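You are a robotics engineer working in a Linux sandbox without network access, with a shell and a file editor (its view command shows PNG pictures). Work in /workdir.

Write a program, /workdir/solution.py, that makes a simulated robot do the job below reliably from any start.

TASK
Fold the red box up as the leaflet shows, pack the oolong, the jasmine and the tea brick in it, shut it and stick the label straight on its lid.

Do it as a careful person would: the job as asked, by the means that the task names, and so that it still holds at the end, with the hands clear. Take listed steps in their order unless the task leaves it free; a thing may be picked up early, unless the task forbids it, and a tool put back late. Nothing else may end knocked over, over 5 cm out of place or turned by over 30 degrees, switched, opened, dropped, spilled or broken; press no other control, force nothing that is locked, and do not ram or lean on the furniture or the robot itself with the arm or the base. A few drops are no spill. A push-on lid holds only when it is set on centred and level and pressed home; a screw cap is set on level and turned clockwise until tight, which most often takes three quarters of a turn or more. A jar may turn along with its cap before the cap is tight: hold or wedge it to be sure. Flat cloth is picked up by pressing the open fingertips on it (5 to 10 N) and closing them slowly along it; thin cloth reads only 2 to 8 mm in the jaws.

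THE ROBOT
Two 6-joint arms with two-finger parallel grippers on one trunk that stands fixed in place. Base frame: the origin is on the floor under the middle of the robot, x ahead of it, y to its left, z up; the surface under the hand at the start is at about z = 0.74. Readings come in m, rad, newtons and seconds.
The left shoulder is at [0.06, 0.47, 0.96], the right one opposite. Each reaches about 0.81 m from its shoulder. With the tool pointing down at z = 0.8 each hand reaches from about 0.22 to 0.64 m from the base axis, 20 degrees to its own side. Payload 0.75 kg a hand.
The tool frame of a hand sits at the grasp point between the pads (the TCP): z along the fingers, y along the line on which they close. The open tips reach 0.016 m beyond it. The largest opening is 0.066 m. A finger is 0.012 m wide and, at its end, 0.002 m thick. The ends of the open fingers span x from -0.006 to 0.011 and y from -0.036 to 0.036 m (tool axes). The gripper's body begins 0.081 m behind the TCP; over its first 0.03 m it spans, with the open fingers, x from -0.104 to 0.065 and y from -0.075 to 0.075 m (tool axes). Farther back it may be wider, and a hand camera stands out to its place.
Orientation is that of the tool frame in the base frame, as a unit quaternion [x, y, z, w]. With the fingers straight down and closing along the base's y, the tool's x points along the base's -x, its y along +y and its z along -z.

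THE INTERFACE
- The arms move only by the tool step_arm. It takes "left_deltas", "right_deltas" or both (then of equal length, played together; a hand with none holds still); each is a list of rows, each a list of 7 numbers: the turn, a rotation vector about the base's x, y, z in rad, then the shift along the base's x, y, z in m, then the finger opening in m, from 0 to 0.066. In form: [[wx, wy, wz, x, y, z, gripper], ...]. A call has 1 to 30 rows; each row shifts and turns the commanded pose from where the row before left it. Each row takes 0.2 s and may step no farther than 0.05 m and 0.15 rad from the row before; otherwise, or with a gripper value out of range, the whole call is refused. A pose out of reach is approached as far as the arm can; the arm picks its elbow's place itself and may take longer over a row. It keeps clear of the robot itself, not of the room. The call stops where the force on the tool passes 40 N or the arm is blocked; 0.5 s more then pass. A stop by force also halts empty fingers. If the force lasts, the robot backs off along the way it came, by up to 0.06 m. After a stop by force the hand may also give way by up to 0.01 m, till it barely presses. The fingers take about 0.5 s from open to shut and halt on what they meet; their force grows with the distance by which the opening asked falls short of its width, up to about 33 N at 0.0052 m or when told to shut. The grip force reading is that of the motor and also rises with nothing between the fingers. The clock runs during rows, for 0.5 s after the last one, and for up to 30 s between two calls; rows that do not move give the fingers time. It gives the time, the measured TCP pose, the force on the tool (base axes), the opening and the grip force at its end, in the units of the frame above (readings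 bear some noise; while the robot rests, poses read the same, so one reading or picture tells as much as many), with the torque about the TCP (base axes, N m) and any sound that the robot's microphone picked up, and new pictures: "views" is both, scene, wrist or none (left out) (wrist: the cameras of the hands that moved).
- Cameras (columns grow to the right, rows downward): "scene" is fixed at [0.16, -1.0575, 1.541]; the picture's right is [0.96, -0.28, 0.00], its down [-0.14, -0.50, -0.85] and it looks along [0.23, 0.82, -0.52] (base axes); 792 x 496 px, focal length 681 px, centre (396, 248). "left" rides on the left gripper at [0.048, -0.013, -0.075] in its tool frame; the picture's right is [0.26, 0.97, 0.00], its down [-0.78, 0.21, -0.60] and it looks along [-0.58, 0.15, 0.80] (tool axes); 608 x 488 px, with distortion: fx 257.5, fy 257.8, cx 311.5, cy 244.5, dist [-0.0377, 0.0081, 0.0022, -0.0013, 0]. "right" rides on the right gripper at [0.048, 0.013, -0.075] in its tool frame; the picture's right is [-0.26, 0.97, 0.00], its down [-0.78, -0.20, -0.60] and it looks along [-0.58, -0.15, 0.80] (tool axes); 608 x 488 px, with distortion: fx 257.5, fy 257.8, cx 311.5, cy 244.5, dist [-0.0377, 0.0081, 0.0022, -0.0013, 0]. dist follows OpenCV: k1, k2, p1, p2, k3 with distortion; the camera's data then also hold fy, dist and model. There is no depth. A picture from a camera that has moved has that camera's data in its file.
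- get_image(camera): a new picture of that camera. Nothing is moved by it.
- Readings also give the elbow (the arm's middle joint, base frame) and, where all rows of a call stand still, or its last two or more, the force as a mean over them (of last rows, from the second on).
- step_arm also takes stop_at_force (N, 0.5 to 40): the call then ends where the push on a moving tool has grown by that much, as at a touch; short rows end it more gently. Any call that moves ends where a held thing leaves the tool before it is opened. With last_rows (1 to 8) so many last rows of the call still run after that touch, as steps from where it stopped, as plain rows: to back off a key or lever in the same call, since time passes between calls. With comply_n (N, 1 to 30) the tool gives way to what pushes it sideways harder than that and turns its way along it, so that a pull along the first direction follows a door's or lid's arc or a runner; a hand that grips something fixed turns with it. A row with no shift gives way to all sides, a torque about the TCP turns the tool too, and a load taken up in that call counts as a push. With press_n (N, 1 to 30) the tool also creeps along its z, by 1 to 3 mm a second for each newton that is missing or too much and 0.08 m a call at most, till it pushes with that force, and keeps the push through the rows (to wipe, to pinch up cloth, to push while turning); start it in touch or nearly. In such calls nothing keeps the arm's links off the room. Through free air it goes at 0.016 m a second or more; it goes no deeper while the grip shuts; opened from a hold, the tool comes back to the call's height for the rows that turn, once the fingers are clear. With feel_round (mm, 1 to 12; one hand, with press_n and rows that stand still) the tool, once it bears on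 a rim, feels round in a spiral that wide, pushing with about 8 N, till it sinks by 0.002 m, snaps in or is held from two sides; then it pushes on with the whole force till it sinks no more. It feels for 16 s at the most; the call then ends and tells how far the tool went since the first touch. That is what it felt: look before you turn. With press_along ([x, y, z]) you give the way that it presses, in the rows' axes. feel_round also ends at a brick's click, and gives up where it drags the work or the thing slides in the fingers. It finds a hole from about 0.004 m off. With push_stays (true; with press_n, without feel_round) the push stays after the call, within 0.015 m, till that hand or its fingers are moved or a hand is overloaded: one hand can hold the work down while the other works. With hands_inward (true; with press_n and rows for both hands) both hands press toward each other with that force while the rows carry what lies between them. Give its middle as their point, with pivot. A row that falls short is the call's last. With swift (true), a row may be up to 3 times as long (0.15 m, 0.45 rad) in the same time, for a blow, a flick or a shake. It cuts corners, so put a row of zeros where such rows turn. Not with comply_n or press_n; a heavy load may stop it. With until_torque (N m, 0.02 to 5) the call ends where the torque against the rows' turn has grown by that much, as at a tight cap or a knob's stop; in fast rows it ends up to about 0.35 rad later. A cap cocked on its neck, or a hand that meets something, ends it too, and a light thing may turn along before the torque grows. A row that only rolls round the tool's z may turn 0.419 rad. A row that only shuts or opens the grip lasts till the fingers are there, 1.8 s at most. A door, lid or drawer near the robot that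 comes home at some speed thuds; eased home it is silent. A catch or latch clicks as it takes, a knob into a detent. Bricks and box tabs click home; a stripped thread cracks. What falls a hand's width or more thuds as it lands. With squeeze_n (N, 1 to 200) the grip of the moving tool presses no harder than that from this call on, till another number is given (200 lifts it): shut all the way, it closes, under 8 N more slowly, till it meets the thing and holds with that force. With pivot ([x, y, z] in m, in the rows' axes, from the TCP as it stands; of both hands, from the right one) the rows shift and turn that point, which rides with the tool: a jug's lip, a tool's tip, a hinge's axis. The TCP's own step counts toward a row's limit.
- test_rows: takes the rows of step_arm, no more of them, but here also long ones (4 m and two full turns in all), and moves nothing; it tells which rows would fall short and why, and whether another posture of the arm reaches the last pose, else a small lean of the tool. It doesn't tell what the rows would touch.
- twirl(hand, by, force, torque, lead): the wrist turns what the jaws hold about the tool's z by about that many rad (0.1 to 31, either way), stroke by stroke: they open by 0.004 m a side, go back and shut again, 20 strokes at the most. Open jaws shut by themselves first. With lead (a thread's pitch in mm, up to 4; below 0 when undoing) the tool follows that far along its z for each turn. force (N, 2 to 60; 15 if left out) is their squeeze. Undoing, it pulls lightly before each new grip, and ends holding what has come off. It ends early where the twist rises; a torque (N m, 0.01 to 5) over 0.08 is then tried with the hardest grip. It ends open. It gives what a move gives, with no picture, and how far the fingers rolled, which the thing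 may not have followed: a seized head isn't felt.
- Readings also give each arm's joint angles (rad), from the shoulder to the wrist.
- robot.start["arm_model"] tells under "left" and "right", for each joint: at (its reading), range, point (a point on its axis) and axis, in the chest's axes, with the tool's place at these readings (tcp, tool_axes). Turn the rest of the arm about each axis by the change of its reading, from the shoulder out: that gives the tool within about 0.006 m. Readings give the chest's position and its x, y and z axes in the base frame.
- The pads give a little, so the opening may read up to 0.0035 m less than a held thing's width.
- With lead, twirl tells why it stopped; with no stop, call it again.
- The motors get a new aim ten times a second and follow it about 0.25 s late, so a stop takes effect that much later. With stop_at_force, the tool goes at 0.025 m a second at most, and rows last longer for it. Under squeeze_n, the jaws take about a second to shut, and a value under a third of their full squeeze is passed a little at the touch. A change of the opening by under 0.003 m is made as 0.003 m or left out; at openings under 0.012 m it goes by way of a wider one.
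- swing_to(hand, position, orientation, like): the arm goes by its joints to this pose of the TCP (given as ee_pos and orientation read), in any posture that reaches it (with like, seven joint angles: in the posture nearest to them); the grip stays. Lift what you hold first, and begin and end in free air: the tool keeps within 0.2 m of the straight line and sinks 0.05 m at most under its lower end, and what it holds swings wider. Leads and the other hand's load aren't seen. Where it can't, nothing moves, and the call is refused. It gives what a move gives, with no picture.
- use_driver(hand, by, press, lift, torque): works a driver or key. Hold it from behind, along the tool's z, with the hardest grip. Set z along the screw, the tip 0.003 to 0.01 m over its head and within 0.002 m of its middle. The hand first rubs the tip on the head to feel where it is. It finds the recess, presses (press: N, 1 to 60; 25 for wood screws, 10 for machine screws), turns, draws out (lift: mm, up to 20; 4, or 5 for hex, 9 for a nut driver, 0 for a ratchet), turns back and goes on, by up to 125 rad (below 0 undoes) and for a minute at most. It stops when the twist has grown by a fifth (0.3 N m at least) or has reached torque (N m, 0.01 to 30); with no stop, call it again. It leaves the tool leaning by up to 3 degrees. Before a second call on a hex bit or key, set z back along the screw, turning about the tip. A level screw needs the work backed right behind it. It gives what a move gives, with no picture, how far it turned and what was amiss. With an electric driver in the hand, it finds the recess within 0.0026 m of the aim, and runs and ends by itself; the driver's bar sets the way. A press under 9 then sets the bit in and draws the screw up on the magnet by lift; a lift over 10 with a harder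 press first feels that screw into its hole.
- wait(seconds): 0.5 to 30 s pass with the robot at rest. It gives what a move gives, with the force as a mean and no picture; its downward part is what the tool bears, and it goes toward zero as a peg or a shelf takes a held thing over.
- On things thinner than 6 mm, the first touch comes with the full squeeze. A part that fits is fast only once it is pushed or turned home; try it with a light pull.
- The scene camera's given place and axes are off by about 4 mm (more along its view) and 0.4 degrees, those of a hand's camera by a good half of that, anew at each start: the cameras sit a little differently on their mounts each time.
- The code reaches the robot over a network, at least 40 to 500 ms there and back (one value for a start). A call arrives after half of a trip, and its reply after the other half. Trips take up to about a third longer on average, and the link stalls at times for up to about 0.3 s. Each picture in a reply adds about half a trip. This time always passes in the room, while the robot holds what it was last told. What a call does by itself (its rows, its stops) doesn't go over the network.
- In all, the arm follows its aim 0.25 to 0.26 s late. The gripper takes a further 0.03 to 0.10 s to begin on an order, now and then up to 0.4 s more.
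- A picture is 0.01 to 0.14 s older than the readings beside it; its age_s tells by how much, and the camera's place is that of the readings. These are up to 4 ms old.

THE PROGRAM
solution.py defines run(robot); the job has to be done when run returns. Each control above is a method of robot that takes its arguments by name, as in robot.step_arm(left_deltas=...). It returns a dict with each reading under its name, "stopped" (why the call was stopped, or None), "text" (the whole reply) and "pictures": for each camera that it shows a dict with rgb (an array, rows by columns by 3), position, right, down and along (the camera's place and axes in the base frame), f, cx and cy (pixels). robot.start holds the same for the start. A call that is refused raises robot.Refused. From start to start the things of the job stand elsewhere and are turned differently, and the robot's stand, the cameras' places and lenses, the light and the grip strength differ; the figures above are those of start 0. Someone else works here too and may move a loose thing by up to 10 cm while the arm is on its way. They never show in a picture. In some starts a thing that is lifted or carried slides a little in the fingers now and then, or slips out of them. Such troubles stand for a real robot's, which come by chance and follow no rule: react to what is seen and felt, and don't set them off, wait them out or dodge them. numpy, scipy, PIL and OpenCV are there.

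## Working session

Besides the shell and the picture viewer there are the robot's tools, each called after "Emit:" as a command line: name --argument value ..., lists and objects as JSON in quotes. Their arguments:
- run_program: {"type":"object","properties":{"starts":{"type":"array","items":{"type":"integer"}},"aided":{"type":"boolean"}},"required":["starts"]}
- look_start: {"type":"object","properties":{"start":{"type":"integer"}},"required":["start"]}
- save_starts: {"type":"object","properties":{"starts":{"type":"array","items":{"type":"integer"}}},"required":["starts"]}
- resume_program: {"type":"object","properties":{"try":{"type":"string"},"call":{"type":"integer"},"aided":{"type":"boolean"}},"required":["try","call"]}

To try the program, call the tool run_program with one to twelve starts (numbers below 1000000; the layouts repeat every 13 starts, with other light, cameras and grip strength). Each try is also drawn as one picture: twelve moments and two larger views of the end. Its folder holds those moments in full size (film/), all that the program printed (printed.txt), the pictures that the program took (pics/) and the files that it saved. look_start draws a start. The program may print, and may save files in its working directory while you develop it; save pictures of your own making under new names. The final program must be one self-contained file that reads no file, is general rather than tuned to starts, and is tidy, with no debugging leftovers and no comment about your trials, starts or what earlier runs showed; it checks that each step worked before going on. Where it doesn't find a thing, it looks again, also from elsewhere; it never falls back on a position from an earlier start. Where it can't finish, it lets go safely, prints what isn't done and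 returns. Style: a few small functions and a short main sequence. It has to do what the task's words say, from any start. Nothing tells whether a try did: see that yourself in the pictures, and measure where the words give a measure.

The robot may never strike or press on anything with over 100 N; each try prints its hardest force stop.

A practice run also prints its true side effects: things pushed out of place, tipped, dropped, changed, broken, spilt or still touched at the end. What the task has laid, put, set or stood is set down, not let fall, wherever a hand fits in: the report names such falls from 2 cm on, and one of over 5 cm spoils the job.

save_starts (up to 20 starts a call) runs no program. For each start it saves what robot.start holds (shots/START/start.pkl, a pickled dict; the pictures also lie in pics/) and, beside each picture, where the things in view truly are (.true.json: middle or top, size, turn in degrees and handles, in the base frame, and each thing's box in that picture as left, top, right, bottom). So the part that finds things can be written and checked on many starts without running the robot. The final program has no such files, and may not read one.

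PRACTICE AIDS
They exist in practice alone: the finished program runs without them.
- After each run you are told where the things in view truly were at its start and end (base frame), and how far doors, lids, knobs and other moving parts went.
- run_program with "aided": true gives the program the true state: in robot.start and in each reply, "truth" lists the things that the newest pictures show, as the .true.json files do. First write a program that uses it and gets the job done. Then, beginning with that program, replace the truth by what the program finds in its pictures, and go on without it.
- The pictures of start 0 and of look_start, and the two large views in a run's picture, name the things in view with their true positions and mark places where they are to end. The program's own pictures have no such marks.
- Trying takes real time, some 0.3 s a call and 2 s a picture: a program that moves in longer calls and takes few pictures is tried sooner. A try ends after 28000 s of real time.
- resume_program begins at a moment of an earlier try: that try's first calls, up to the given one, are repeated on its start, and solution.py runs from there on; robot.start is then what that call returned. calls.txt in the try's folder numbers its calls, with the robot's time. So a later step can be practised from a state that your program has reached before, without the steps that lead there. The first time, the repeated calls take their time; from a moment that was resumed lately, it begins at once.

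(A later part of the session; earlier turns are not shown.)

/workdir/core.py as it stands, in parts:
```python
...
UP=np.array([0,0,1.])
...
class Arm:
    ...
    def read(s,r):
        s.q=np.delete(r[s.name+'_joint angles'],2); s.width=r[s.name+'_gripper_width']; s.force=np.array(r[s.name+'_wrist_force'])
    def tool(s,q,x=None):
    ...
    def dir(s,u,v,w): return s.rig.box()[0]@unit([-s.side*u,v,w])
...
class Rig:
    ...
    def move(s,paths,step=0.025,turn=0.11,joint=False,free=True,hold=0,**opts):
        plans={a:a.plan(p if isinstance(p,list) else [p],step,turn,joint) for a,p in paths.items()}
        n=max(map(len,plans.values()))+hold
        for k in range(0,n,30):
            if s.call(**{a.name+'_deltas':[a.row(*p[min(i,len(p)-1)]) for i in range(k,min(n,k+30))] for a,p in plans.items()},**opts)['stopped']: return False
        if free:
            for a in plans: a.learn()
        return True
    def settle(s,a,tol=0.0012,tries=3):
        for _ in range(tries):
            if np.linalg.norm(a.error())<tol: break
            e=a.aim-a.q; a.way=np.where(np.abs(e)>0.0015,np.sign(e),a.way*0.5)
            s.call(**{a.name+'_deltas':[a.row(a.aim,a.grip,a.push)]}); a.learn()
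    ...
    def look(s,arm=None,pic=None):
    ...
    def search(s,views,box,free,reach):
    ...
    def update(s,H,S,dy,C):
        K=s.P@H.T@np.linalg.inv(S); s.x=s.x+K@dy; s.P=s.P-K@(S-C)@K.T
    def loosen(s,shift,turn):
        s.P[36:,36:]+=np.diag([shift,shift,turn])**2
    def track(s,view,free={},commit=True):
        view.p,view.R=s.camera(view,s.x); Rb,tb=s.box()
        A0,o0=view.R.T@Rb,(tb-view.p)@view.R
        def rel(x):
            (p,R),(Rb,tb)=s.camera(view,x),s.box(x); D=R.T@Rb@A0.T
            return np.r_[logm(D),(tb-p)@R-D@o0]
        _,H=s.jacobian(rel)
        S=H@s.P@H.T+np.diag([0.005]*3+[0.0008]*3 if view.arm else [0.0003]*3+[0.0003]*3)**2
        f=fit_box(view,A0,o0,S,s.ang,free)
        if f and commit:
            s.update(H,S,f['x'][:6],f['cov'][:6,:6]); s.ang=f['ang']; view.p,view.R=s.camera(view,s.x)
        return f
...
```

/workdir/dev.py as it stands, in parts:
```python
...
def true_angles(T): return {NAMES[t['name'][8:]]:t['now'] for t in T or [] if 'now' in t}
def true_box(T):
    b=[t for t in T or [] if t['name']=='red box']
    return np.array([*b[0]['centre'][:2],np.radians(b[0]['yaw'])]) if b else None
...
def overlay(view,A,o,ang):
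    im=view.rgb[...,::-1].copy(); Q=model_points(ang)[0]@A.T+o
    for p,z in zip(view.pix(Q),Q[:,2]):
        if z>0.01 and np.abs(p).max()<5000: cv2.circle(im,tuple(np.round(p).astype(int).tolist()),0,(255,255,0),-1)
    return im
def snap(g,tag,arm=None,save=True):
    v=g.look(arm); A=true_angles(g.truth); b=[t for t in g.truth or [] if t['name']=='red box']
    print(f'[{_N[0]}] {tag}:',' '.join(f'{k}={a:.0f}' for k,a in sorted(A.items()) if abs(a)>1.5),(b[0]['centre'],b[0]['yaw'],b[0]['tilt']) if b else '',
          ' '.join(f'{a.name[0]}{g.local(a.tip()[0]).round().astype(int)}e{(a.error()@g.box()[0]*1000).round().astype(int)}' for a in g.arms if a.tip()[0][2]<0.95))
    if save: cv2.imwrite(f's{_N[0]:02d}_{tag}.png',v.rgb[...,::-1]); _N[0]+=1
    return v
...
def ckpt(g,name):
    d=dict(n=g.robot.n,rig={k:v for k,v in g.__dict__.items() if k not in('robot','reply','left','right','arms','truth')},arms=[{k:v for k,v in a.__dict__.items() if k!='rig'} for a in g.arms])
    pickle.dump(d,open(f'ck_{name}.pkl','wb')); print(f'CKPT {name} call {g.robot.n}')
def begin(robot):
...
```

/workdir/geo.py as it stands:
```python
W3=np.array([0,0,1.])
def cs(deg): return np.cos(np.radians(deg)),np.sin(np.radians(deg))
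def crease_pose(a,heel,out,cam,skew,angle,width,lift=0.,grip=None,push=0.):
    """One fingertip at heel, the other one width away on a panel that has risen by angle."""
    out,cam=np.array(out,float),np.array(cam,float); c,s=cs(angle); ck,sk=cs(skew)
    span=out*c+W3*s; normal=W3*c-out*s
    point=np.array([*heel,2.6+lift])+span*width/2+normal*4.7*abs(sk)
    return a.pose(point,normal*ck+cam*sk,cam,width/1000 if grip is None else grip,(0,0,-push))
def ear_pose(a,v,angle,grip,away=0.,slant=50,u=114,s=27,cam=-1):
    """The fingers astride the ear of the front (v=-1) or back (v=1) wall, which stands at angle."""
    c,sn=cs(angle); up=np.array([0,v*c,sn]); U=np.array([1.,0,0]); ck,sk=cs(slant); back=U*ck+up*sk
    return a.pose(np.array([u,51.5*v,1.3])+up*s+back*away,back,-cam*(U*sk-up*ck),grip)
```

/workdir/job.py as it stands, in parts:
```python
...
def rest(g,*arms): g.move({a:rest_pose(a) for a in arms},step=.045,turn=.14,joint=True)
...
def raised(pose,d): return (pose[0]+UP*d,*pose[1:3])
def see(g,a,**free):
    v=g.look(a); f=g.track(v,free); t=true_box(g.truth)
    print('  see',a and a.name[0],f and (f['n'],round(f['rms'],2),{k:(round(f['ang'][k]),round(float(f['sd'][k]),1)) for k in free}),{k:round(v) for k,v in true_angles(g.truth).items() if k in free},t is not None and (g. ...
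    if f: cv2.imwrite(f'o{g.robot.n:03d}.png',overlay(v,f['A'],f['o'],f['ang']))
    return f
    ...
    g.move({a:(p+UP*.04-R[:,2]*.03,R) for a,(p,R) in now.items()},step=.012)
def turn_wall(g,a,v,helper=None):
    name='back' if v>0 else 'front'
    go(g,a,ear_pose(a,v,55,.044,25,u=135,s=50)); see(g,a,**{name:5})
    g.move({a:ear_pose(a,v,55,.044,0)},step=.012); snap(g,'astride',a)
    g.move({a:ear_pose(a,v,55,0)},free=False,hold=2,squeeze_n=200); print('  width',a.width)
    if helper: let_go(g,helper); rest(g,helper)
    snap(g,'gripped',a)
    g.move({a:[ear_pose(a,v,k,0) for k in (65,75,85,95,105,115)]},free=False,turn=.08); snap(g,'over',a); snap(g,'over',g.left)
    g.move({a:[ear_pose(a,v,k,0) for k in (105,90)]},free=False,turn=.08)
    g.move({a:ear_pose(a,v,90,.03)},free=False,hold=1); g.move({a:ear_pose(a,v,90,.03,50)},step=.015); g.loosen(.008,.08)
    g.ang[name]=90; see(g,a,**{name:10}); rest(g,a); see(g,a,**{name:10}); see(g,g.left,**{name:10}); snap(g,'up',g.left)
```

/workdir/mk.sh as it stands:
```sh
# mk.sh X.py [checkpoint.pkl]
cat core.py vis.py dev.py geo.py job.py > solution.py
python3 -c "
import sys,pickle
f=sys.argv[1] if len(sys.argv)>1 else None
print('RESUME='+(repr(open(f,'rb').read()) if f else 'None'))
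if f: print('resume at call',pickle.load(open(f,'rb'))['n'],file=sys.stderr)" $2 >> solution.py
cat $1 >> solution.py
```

View /workdir/v/a.png

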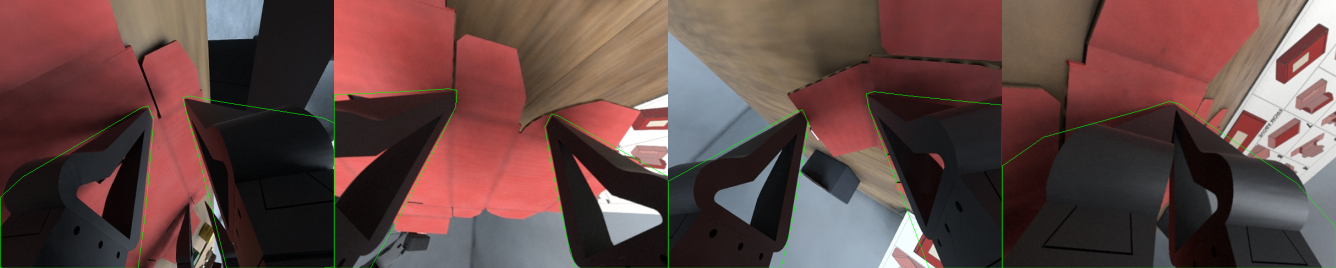

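```bash
cd /workdir && python3 - <<'EOF'
s=open('core.py').read()
s=s.replace("s.force=np.array(r[s.name+'_wrist_force'])","s.force=np.array(r[s.name+'_wrist_force']); s.torque=np.array(r.get(s.name+'_ft_torque',[0,0,0]))")
s=s.replace("        if f and commit:\n","        if f and commit and f['n']>=30:\n")
open('core.py','w').write(s)
s=open('job.py').read()
a=s.index("def see("); b=s.index("def turn_wall")
s=s[:a]+'''def report(g,tag,fs,free):
    t=true_box(g.truth); A=true_angles(g.truth)
    print('  ',tag,[f and (f['n'],round(f['rms'],1)) for f in fs],*[f"{k}={g.ang.get(k,0):.0f}/{A.get(k,np.nan):.0f}" for k in free],t is not None and (g.x[36:]-t)*1000)
def see(g,*arms,**free):
    fs=[]
    for a in arms:
        v=g.look(a); f=g.track(v,free); fs.append(f)
        if f: cv2.imwrite(f'o{g.robot.n:03d}.png',overlay(v,f['A'],f['o'],f['ang']))
    if any(not f or f['n']<40 or f['rms']>1.25 for f in fs): report(g,'see',fs,free)
def locate(g,*arms,**free):
    views=[]; T=[]
    for a in arms: views.append(g.look(a)); T+=g.truth or []
    g.truth=T
    score,box,ang=g.search(views,g.x[36:],free,.016)
    g.x[36:]=box; g.ang.update(ang); g.loosen(.004,.03); fs=[]
    for v in views:
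        f=g.track(v,{n:4 for n in free}); fs.append(f)
        if f: cv2.imwrite(f'o{g.robot.n:03d}{v.arm.name[0] if v.arm else "s"}.png',overlay(v,f['A'],f['o'],f['ang']))
    report(g,f'locate {score:.2f}',fs,free)
def lever_up(g,arms,name,edge,span,out,cam,skew,angle):
    """Pin the card with one finger and roll the panel up by its edge with the other."""
    heel=np.array(edge)-np.array(out[:2])*span; start=g.ang.get(name,0); flat=start<5
    roll={a:-3.5 if flat else 0. for a in arms}
    def pose(turn,width,**k): return {a:crease_pose(a,heel,out,cam,skew,roll[a]+turn,width,**k) for a in arms}
    def path(way,**k): return g.move({a:[w[a] for w in way] for a in arms},**k)
    wide=span+4; tight=(span-8)/1000
    g.move(pose(0,wide,lift=60),step=.045,turn=.14,joint=True); locate(g,*arms,**{name:3})
    g.move(pose(0,wide,lift=22),step=.015); see(g,*arms)
    g.move(pose(0,wide,lift=8),step=.004)
    for a in arms: g.settle(a)
    g.move(pose(0,wide,lift=1,push=11),free=False)
    for _ in range(9 if flat else 0):
        T=[a.torque@np.cross(UP,a.dir(*out)) for a in arms]
        outer=[a for a,t in zip(arms,T) if t<.25]
        if not outer: break
        for a in outer: roll[a]+=.6
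        g.move(pose(0,wide,lift=1,push=11),free=False)
    path([pose(k,span,lift=1,push=11,grip=tight) for k in (0,0,0,0,0,.5,1,2,4)],free=False,squeeze_n=6); w=np.array([a.width for a in arms])*1000
    path([pose(angle,span-3,lift=1,push=11,grip=tight)],free=False,turn=.06,squeeze_n=7,hold=3)
    print('  width',span,list(roll.values()),w,np.array([a.width for a in arms])*1000,[a.force for a in arms]); snap(g,name,arms[-1])
    path([pose(angle-27,span-2,lift=1,push=8,grip=tight)],free=False,turn=.1)
    path([pose(angle-27,wide,lift=2),pose(angle-27,wide,lift=6),pose(angle-27,wide,lift=30)],free=False,step=.012,squeeze_n=200)
    g.move(pose(0,wide,lift=60),step=.02,turn=.14)
    g.ang[name]=start+angle-27; locate(g,*arms,**{name:10})
'''+s[b:]
open('job.py','w').write(s)
EOF
cat > e.py <<'EOF'
def run(robot):
    g=begin(robot); L,R=g.arms
    for v,name in ((-1,'front'),(1,'back')):
        lever_up(g,g.arms,name,(102,101*v),60,(0,v,0),(1,0,0),12,42)
        lever_up(g,g.arms,name,(105,100*v),58,(0,v,0),(1,0,0),12,42)
    rest(g,L,R); locate(g,L,R,front=3,back=3)
    ckpt(g,'creased')
EOF
sh mk.sh e.py runs/013_start7/ck_sides.pkl
```

```text
resume at call 46
```

Emit:
resume_program --try "013_start7" --call 46 --aided true

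```text
start 7: the program ran to its end; ended at 213 s after 88 calls; force stops 0; side effects: none; picture: runs/019_start7/film.png
truly, at the start (base frame, m): red box middle [0.358, -0.025, 0.741], turned -88.0 degrees; oolong middle [0.382, 0.275, 0.758], turned -54.0 degrees; red box inside top [0.362, -0.025, 0.743], turned -88.0 degrees; jasmine middle [0.301, 0.354, 0.758], turned 36.0 degrees; tea brick middle [0.54, 0.345, 0.751], turned 130.0 degrees; label middle [0.579, -0.317, 0.815], turned -82.0 degrees; red box front wall middle [0.281, -0.029, 0.741], turned to 0.0 degrees (shut 90.0, open 0.0); red box right outer wall middle [0.363, -0.144, 0.741], turned to -0.0 degrees (shut 90.0, open 0.0); red box right front ear middle [0.287, -0.141, 0.741], turned to -0.0 degrees (shut 90.0, open 0.0); red box back wall middle [0.435, -0.022, 0.741], turned to -0.0 degrees (shut 90.0, open 0.0); red box right wall top middle [0.364, -0.173, 0.741], turned to -0.0 degrees (shut 90.0, open 0.0); red box right back ear middle [0.438, -0.134, 0.741], turned to 0.0 degrees (shut 90.0, open 0.0); red box right inner wall middle [0.365, -0.201, 0.741], turned to 0.0 degrees (shut 90.0, open 0.0); red box left outer wall middle [0.353, 0.094, 0.741], turned to -0.0 degrees (shut 90.0, open 0.0); red box left front ear middle [0.278, 0.084, 0.741], turned to -0.0 degrees (shut 90.0, open 0.0); red box lid middle [0.51, -0.019, 0.741], turned to -0.0 degrees (shut 90.0, open 0.0)
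truly, at the end (base frame, m): red box middle [0.365, -0.025, 0.742], turned -90.0 degrees; oolong middle [0.382, 0.275, 0.758], turned -54.0 degrees; red box inside top [0.369, -0.025, 0.743], turned -90.0 degrees; jasmine middle [0.301, 0.354, 0.758], turned 36.0 degrees; tea brick middle [0.54, 0.345, 0.751], turned 130.0 degrees; label middle [0.579, -0.317, 0.815], turned -82.0 degrees; red box right inner wall middle [0.365, -0.199, 0.75], turned to 18.1 degrees (shut 90.0, open 0.0); red box left inner wall middle [0.364, 0.15, 0.749], turned to 17.5 degrees (shut 90.0, open 0.0); red box left front ear middle [0.291, 0.087, 0.75], turned to 1.3 degrees (shut 90.0, open 0.0); red box right front ear middle [0.291, -0.137, 0.75], turned to 1.3 degrees (shut 90.0, open 0.0); red box right wall top middle [0.365, -0.173, 0.742], turned to 0.6 degrees (shut 90.0, open 0.0); red box left wall top middle [0.365, 0.123, 0.742], turned to 0.6 degrees (shut 90.0, open 0.0); red box left outer wall middle [0.365, 0.094, 0.742], turned to -0.0 degrees (shut 90.0, open 0.0); red box right outer wall middle [0.365, -0.144, 0.742], turned to -0.0 degrees (shut 90.0, open 0.0); red box right back ear middle [0.441, -0.137, 0.742], turned to 0.0 degrees (shut 90.0, open 0.0); red box left back ear middle [0.44, 0.087, 0.742], turned to 0.1 degrees (shut 90.0, open 0.0)
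truly, parts that move: red box front wall turns from 90 (shut) to 0 (open) degrees: 0 at the start, 0 to 49.5 on the way, 19.4 at the end; red box right outer wall turns from 90 (shut) to 0 (open) degrees: -0 at the start, -0.1 to -0 on the way, -0 at the end; red box right front ear turns from 90 (shut) to 0 (open) degrees: -0 at the start, -0.2 to 8.2 on the way, 1.3 at the end; red box back wall turns from 90 (shut) to 0 (open) degrees: -0 at the start, -0 to -0 on the way, 0 at the end; red box right wall top turns from 90 (shut) to 0 (open) degrees: -0 at the start, -0 to 0.6 on the way, 0.6 at the end; red box right back ear turns from 90 (shut) to 0 (open) degrees: 0 at the start, 0 to 0.1 on the way, 0 at the end; red box right inner wall turns from 90 (shut) to 0 (open) degrees: 0 at the start, 0 to 18.2 on the way, 18.1 at the end; red box left outer wall turns from 90 (shut) to 0 (open) degrees: -0 at the start, -0 to -0 on the way, -0 at the end
   locate 0.97 [(193, 0.5), (201, 0.5)] front=1/0 [0.3 0.4 6.5]
  width 60 [-1.6999999999999997, -2.3] [60.1 60.2] [51.1 50. ] [array([-13.2,   1.4,  20.4]), array([-10.9,  -2.5,  19.9])]
[0] front: front=3 innerL=18 innerR=18 ([0.362, -0.027, 0.741], -89.0, 0) l[-108  -58   20]e[-6  4 -3] r[106 -59  21]e[ 4  4 -2]
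   locate 0.97 [(179, 0.6), (194, 0.5)] front=4/3 [ 0.2  0.4 -1.3]
   locate 0.97 [(188, 0.6), (199, 0.5)] front=4/3 [ 0.2  0.4 -1.1]
  width 58 [-1.6999999999999997, -1.6999999999999997] [60.1 59.2] [54.8 54. ] [array([-14.3,   2.5,  23.7]), array([-14.4,  -3.5,  24.8])]
[1] front: fearL=11 fearR=8 front=50 innerL=18 innerR=18 ([0.363, -0.026, 0.741], -89.0, 0) l[-109  -60   20]e[-4  3 -2] r[108 -61  22]e[3 1 0]
   locate 0.98 [(164, 0.7), (184, 0.6)] front=20/19 [-0.   0.2  5.8]
   locate 0.97 [(150, 0.8), (156, 0.7)] back=-0/-0 [-0.9  0.5  5. ]
  width 60 [-2.9, -2.9] [52.8 50.4] [52.  51.7] [array([ 1.3,  5.2, 14.1]), array([-5.4, -7.1, 22.6])]
[2] back: innerL=18 innerR=18 ([0.367, -0.025, 0.741], -90.0, 0) l[-107   62   21]e[-5  0 -1] r[106  63  22]e[4 1 0]
   locate 0.96 [(156, 0.7), (157, 0.7)] back=-0/0 [-1.2  0.4 -1. ]
   locate 0.97 [(159, 0.7), (158, 0.7)] back=-0/nan [-1.1  0.4 -1.8]
  width 58 [-2.9, -2.9] [50.8 50. ] [49.3 48. ] [array([ 0.8,  2.6, 14.6]), array([-1.3, -2.6, 20. ])]
[3] back: innerL=18 innerR=18 ([0.366, -0.024, 0.741], -90.0, 0) l[-109   61   21]e[-4 -2 -1] r[110  60  21]e[ 5 -3 -1]
   locate 0.96 [(158, 0.7), (156, 0.7)] back=-0/0 [-0.8  0.5  5.4]
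   locate 0.91 [(254, 0.4), (240, 0.5)] front=22/nan back=-0/nan [ 0.2 -0.   5.5]
CKPT creased call 134
```

```bash
cd /workdir; ls; wc -l *.py
```

```text
an1.py
an2.py
an3.py
an4.py
an5.py
an6.py
base.py
cal.pkl
chk.py
core.py
dev.py
e.py
geo.py
job.py
kin.py
mk.sh
mont.py
pics
rect.py
runs
shots
solution.py
start0
sv.sh
t.py
v
vis.py
    13 an1.py
    22 an2.py
    30 an3.py
    23 an4.py
    15 an5.py
    41 an6.py
    36 base.py
    43 chk.py
   223 core.py
    50 dev.py
     7 e.py
    12 geo.py
    60 job.py
    23 kin.py
    14 mont.py
    33 rect.py
   482 solution.py
    16 t.py
   129 vis.py
  1272 total
```

```bash
cd /workdir; cat core.py
```

```text
import numpy as np, time, pickle, cv2
from scipy.spatial.transform import Rotation as Rot
np.set_printoptions(precision=1,suppress=True,linewidth=200)
TABLE=0.74
OPEN=0.066
UP=np.array([0,0,1.])
def rx(a): c,s=np.cos(a),np.sin(a); return np.array([[1,0,0],[0,c,-s],[0,s,c]])
def ry(a): c,s=np.cos(a),np.sin(a); return np.array([[c,0,s],[0,1,0],[-s,0,c]])
def rz(a): c,s=np.cos(a),np.sin(a); return np.array([[c,-s,0],[s,c,0],[0,0,1]])
def expm(w): return cv2.Rodrigues(np.asarray(w,float))[0]
def logm(R): return Rot.from_matrix(R).as_rotvec()
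def wrap(a): return (a+np.pi)%(2*np.pi)-np.pi
def unit(v): v=np.asarray(v,float); return v/np.linalg.norm(v)
def frame(z,x):
    z=unit(z); x=np.array(x,float); x=unit(x-z*(x@z))
    return np.c_[x,np.cross(z,x),z]
def framey(z,y):
    z=unit(z); y=np.array(y,float); y=unit(y-z*(y@z))
    return np.c_[np.cross(y,z),y,z]
class Failed(Exception): pass
# ---------------------------------------------------------------- arms
L1,L2,L3,BEND=np.hypot(0.06,0.3),0.3,0.1997,np.arctan2(0.06,0.3)
TOOL=np.array([[0,0,1.],[0,1,0],[-1,0,0]])
TIP=np.array([0.0035,0,0.016])
LO=np.array([-3.03,-1.8,0.3,-3.03,-1.8,-3.03]); HI=np.array([3.03,1.19,3.08,3.03,2.17,3.03])
def fk(side,q):
    R=rz(-side*q[0])@ry(q[1]); p=np.array([0.06,0.47*side,0.96])+R@np.array([0.06,0,0.3])
    R=R@ry(q[2]-np.pi/2); p=p+R[:,0]*L2
    R=R@rx(-side*q[3])@ry(q[4])@rx(-side*q[5]); p=p+R[:,0]*L3
    return p,R@TOOL
def ik(side,p,R,near):
    w=p-R[:,2]*L3-np.array([0.06,0.47*side,0.96])
    r=np.hypot(w[0],w[1]); c=(r*r+w[2]**2-L1*L1-L2*L2)/(2*L1*L2)
    if c>1: return None
    e=np.arccos(c)
    q0=-side*np.arctan2(w[1],w[0]); q1=np.arctan2(r,w[2])-np.arctan2(L2*np.sin(e),L1+L2*c)-BEND; q2=e+BEND
    M=(rz(-side*q0)@ry(q1+q2-np.pi/2)).T@R@TOOL.T
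    b=np.arccos(np.clip(M[0,0],-1,1)); a=-side*np.arctan2(M[1,0],-M[2,0]); g=-side*np.arctan2(M[0,1],M[0,2])
    sols=[q for q in (np.array([q0,q1,q2,a,b,g]),np.array([q0,q1,q2,wrap(a+np.pi),-b,wrap(g+np.pi)])) if (q>LO).all() and (q<HI).all()]
    return min(sols,key=lambda q:np.abs(q-near).sum()) if sols else None
def levers(side,q):
    """How the fingertips move with each joint, 6 by 3."""
    def tip(q): p,R=fk(side,q); return p+R@TIP
    p=tip(q)
    return np.array([(tip(q+d*1e-4)-p)/1e-4 for d in np.eye(6)])
def _slab(*rows): return np.array([(x,y,z) for z,x0,x1,y0,y1 in rows for x in (x0,x1) for y in (y0,y1)])/1000
FINGER=[_slab((17,-2,9.5,-1,4),(-9,-11,14.5,1,15)),_slab((-9,-11,14.5,1,15),(-45,-20,21,3,34),(-66,-20,21,3,36))]
SAG=np.array([0,0.035,0.04,0.06,0.012,0])
STIFF=np.array([43,265,227,10.4,37.1,10.4])
class Arm:
    def __init__(s,rig,name,side):
        s.rig,s.name,s.side=rig,name,side
        s.block=slice(0,15) if side>0 else slice(15,30)
        s.read(rig.robot.start)
        s.cmd=fk(side,s.q+SAG*levers(side,s.q)[:,2])
        s.dead=np.array([3,17,6.5,4,4,4])*1e-3; s.bias=np.zeros(6); s.way=np.zeros(6)
        s.aim=s.q.copy(); s.lead=s.q.copy(); s.grip=OPEN; s.push=np.zeros(3)
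    def read(s,r):
        s.q=np.delete(r[s.name+'_joint angles'],2); s.width=r[s.name+'_gripper_width']; s.force=np.array(r[s.name+'_wrist_force']); s.torque=np.array(r.get(s.name+'_ft_torque',[0,0,0]))
    def tool(s,q,x=None):
        c=(s.rig.x if x is None else x)[s.block]; p,R=fk(s.side,q+c[:6])
        return p+c[6:9],R
    def tip(s,q=None):
        p,R=s.tool(s.q if q is None else q)
        return p+R@TIP,R
    def solve(s,p,R,near=None):
        c=s.rig.x[s.block]; q=ik(s.side,p-R@TIP-c[6:9],R,s.aim if near is None else near)
        return None if q is None else q-c[:6]
    def plan(s,poses,step,turn,joint):
        """Joint aims and openings, one a row, through the given fingertip poses."""
        out=[]; q=s.aim; g0=s.grip; F0=s.push
        for pose in poses:
            p,R=pose[:2]; g=pose[2] if len(pose)>2 and pose[2] is not None else g0; F=np.array(pose[3],float) if len(pose)>3 else np.zeros(3); p0,R0=s.tip(q); w=logm(R@R0.T)
            end=s.solve(p,R,q)
            if end is None: raise Failed(f'the {s.name} hand cannot reach {np.round(p*1000)}')
            if joint:
                n=int(np.ceil(max(np.abs(end-q)[:3].sum()*0.5/step,np.abs(end-q)[3:].max()/0.15,1)))
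                fine=[s.tip(q+(end-q)*f) for f in np.linspace(0,1,n+1)]
                n=int(np.ceil(n*max(1,max(np.linalg.norm(logm(a[1]@b[1].T)) for a,b in zip(fine,fine[1:]))/turn)))
                qs=[q+(end-q)*(k+1)/n for k in range(n)]
            else:
                n=int(np.ceil(max(np.linalg.norm(p-p0)/step,np.linalg.norm(w)/turn,np.linalg.norm(F-F0)/3,1e-3))); qs=[]
                for k in range(n):
                    f=(k+1)/n; q=s.solve(p0+(p-p0)*f,expm(w*f)@R0,q)
                    if q is None: raise Failed(f'the {s.name} hand cannot get to {np.round(p*1000)}')
                    qs.append(q)
            out+=[(a,g0+(g-g0)*(k+1)/n,F0+(F-F0)*(k+1)/n) for k,a in enumerate(qs)]; q=qs[-1]; g0=g; F0=F
        return out
    def row(s,q,g,F):
        """One row of step_arm, led by the joints' friction and sag."""
        J=levers(s.side,q); lead=q+J@F/STIFF
        s.way=np.clip(s.way+(lead-s.lead)/0.0015,-1,1); s.aim,s.lead,s.grip,s.push=q,lead,g,F
        p,R=fk(s.side,lead+SAG*J[:,2]+s.bias+s.dead*s.way)
        w,d=logm(R@s.cmd[1].T),p-s.cmd[0]
        w*=min(1,0.149/max(np.linalg.norm(w),1e-9)); d*=min(1,0.049/max(np.linalg.norm(d),1e-9))
        s.cmd=(s.cmd[0]+d,expm(w)@s.cmd[1])
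        return [*w,*d,float(np.clip(g,0,OPEN))]
    def resync(s):
        s.cmd=fk(s.side,s.q); s.aim=s.q.copy(); s.lead=s.q.copy(); s.push=np.zeros(3); s.way[:]=0
    def learn(s):
        e=s.aim-s.q
        if np.abs(e[[3,5]]).max()>0.025 and abs(s.q[4])<0.45: e[[3,5]]=0
        e=np.clip(e,-0.015,0.015)*(np.abs(s.way)>0.99)
        s.bias+=0.6*e; s.dead=np.clip(s.dead+0.2*e*s.way,0.001,0.025)
    def at(s,u,v,w): return s.rig.at(-s.side*u,v,w)
    def dir(s,u,v,w): return s.rig.box()[0]@unit([-s.side*u,v,w])
    def pose(s,point,back,camera,grip=None,push=(0,0,0)):
        return s.at(*point),frame(-s.dir(*back),s.dir(*camera)),grip,s.dir(*push)*np.linalg.norm(push) if any(push) else np.zeros(3)
    def error(s): return s.tip()[0]-s.tip(s.aim)[0]
class Rig:
    def __init__(s,robot):
        s.robot=robot; s.reply=robot.start
        arm=[0.02,0.01,0.012,0.045,0.025,0.04]+[0.004]*3+[0.0025]*3+[0.003]*3
        s.x=np.zeros(39); s.P=np.diag(np.array(arm*2+[0.006]*3+[0.006]*3+[0.02,0.02,0.1])**2)
        s.left,s.right=Arm(s,'left',1),Arm(s,'right',-1); s.arms=(s.left,s.right)
        s.ang={}
    def call(s,**k):
        s.reply=r=s.robot.step_arm(views='none',**k)
        for a in s.arms: a.read(r)
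        if r['stopped']:
            print('STOPPED',r['stopped'])
            for a in s.arms:
                if a.name+'_deltas' in k: a.resync()
        if getattr(s,'loud',0): print('   ',s.robot.n,*[f"{a.name[0]} F{a.force@s.box()[0]} T{np.array(r[a.name+'_ft_torque'])@s.box()[0]*100} w{a.width*1000:.1f} g{r[a.name+'_finger_force']} p{s.local(a.tip()[0])} e{a.error()@s.box()[0]*1000} r{np.degrees(logm(a.tip()[1]@a.tip(a.aim)[1].T))@s.box()[0]}" for a in s.arms if a.name+'_deltas' in k])
        if 'sound' in r['text'] or 'heard' in r['text']: print('SOUND',[l for l in r['text'].split('\n') if 'sound' in l or 'heard' in l])
        return r
    def move(s,paths,step=0.025,turn=0.11,joint=False,free=True,hold=0,**opts):
        plans={a:a.plan(p if isinstance(p,list) else [p],step,turn,joint) for a,p in paths.items()}
        n=max(map(len,plans.values()))+hold
        for k in range(0,n,30):
            if s.call(**{a.name+'_deltas':[a.row(*p[min(i,len(p)-1)]) for i in range(k,min(n,k+30))] for a,p in plans.items()},**opts)['stopped']: return False
        if free:
            for a in plans: a.learn()
        return True
    def settle(s,a,tol=0.0012,tries=3):
        for _ in range(tries):
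            if np.linalg.norm(a.error())<tol: break
            e=a.aim-a.q; a.way=np.where(np.abs(e)>0.0015,np.sign(e),a.way*0.5)
            s.call(**{a.name+'_deltas':[a.row(a.aim,a.grip,a.push)]}); a.learn()
    # ------------------------------------------------------------ seeing
    def box(s,x=None):
        b=(s.x if x is None else x)[36:]
        return rz(b[2]),np.array([b[0],b[1],TABLE+CARD/2])
    def at(s,u,v,w=0.):
        R,t=s.box()
        return t+R@np.array([u,v,w])/1000-UP*CARD/2
    def local(s,p):
        R,t=s.box()
        return (p-t+UP*CARD/2)@R*1000
    def camera(s,view,x):
        if view.arm is None: return view.p0+x[30:33],expm(x[33:36])@view.R0
        a=view.arm; c=x[a.block]; p0,R0=fk(a.side,view.q); p,R=a.tool(view.q,x)
        return p+R@((view.p0-p0)@R0+c[9:12]),R@expm(c[12:15])@R0.T@view.R0
    def look(s,arm=None,pic=None):
        name=arm.name if arm else 'scene'
        if pic is None:
            r=s.robot.get_image(camera=name); pic=r['pictures'][name]; s.truth=r.get('truth')
        v=View(pic); v.arm=arm; v.q=arm.q.copy() if arm else None; v.p0,v.R0=v.p,v.R
        v.p,v.R=s.camera(v,s.x)
        if arm:
            p,R=arm.tool(v.q)
            for k in (1,-1):
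                for part in FINGER:
                    hull=cv2.convexHull(v.project(p+((part+[0,arm.width/2,0])*[1,k,1])@R.T).astype(np.int32))
                    cv2.fillConvexPoly(v.hidden,hull,1)
        v.classify()
        return v
    def match(s,views,box,ang):
        """How much of the red in the views a box in this place and fold accounts for."""
        poses=panel_poses(ang); R,t=s.box(np.r_[s.x[:36],box])
        return np.mean([(v.kind*cover(v,v.R.T@R,(t-v.p)@v.R,poses)).sum()/max((v.kind>0).sum(),200) for v in views])
    def search(s,views,box,free,reach):
        names=list(free); x=np.r_[box,[s.ang.get(n,0.) for n in names]]; x0=x.copy(); spread=np.array([free[n] for n in names],float)
        def score(x): return s.match(views,x[:3],{**s.ang,**dict(zip(names,x[3:]))})-0.002*np.sum(((x-x0)[3:]/spread)**2)
        step=np.r_[reach,reach,reach/0.12,spread]; best=score(x)
        while step[0]>0.0008:
            start=x
            for d in np.diag(step):
                for y in (x+d,x-d):
                    c=score(y)
                    if c>best: x,best=y,c; break
            if x is start: step/=2
            elif (c:=score(2*x-start))>best: x,best=2*x-start,c
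        return best,x[:3],dict(zip(names,x[3:]))
    def jacobian(s,fun):
        y=fun(s.x)
        return y,np.stack([(fun(s.x+d*1e-5)-y)/1e-5 for d in np.eye(len(s.x))],1)
    def update(s,H,S,dy,C):
        K=s.P@H.T@np.linalg.inv(S); s.x=s.x+K@dy; s.P=s.P-K@(S-C)@K.T
    def loosen(s,shift,turn):
        s.P[36:,36:]+=np.diag([shift,shift,turn])**2
    def track(s,view,free={},commit=True):
        view.p,view.R=s.camera(view,s.x); Rb,tb=s.box()
        A0,o0=view.R.T@Rb,(tb-view.p)@view.R
        def rel(x):
            (p,R),(Rb,tb)=s.camera(view,x),s.box(x); D=R.T@Rb@A0.T
            return np.r_[logm(D),(tb-p)@R-D@o0]
        _,H=s.jacobian(rel)
        S=H@s.P@H.T+np.diag([0.005]*3+[0.0008]*3 if view.arm else [0.0003]*3+[0.0003]*3)**2
        f=fit_box(view,A0,o0,S,s.ang,free)
        if f and commit and f['n']>=30:
            s.update(H,S,f['x'][:6],f['cov'][:6,:6]); s.ang=f['ang']; view.p,view.R=s.camera(view,s.x)
        return f
    def fit_fingers(s,view):
        a=view.arm; f=np.linspace(.15,.85,8)[:,None]; P=[]; side=[]
        for k in (1,-1):
            A,B=np.array([8.4,32.4*k,16]),np.array([-1,32.4*k,16]); O=A+[0,2.9*k,0]
            for p,q in ((O+[5.1,10.7*k,-25],O),(A,B),(B,B+[-9.2,2.6*k,-25])): P.append(p+f*(q-p)); side.append(k)
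        P=np.array(P)/1000
        def pixels(x):
            p,R=a.tool(view.q,x); c,Rc=s.camera(view,x)
            return view.pix((p+P@R.T-c)@Rc)
        px=pixels(s.x); t=px[:,-1]-px[:,0]; t*=(np.array(side)/np.linalg.norm(t,axis=1))[:,None]
        N=np.repeat(np.c_[-t[:,1],t[:,0]],len(f),0); px=px.reshape(-1,2)
        y,H=s.jacobian(lambda x:(pixels(x).reshape(-1,2)*N).sum(1)); S0=H@s.P@H.T; r=np.zeros(len(y))
        for reach in (22,12,6,3):
            d=np.arange(-reach,reach+.1,.5); L=px[:,None]+N[:,None]*(r[:,None]+d)[...,None]
            b0,b1=sample(view.bright,L-N[:,None]),sample(view.bright,L+N[:,None]); sc=(b1-b0)*(b0<90)
            z=r+d[sc.argmax(1)]
            for c in (reach,reach/2,reach/4):
                noise=np.diag(np.where(sc.max(1)>12,1.+(c/3)**2,1e6)*(1+((z-r)/c)**2)**2); r=S0@np.linalg.solve(S0+noise,z)
        K=s.P@H.T@np.linalg.inv(S0+noise); s.x=s.x+K@z; s.P=s.P-K@H@s.P
        return int((np.abs(z-r)<1).sum())
```

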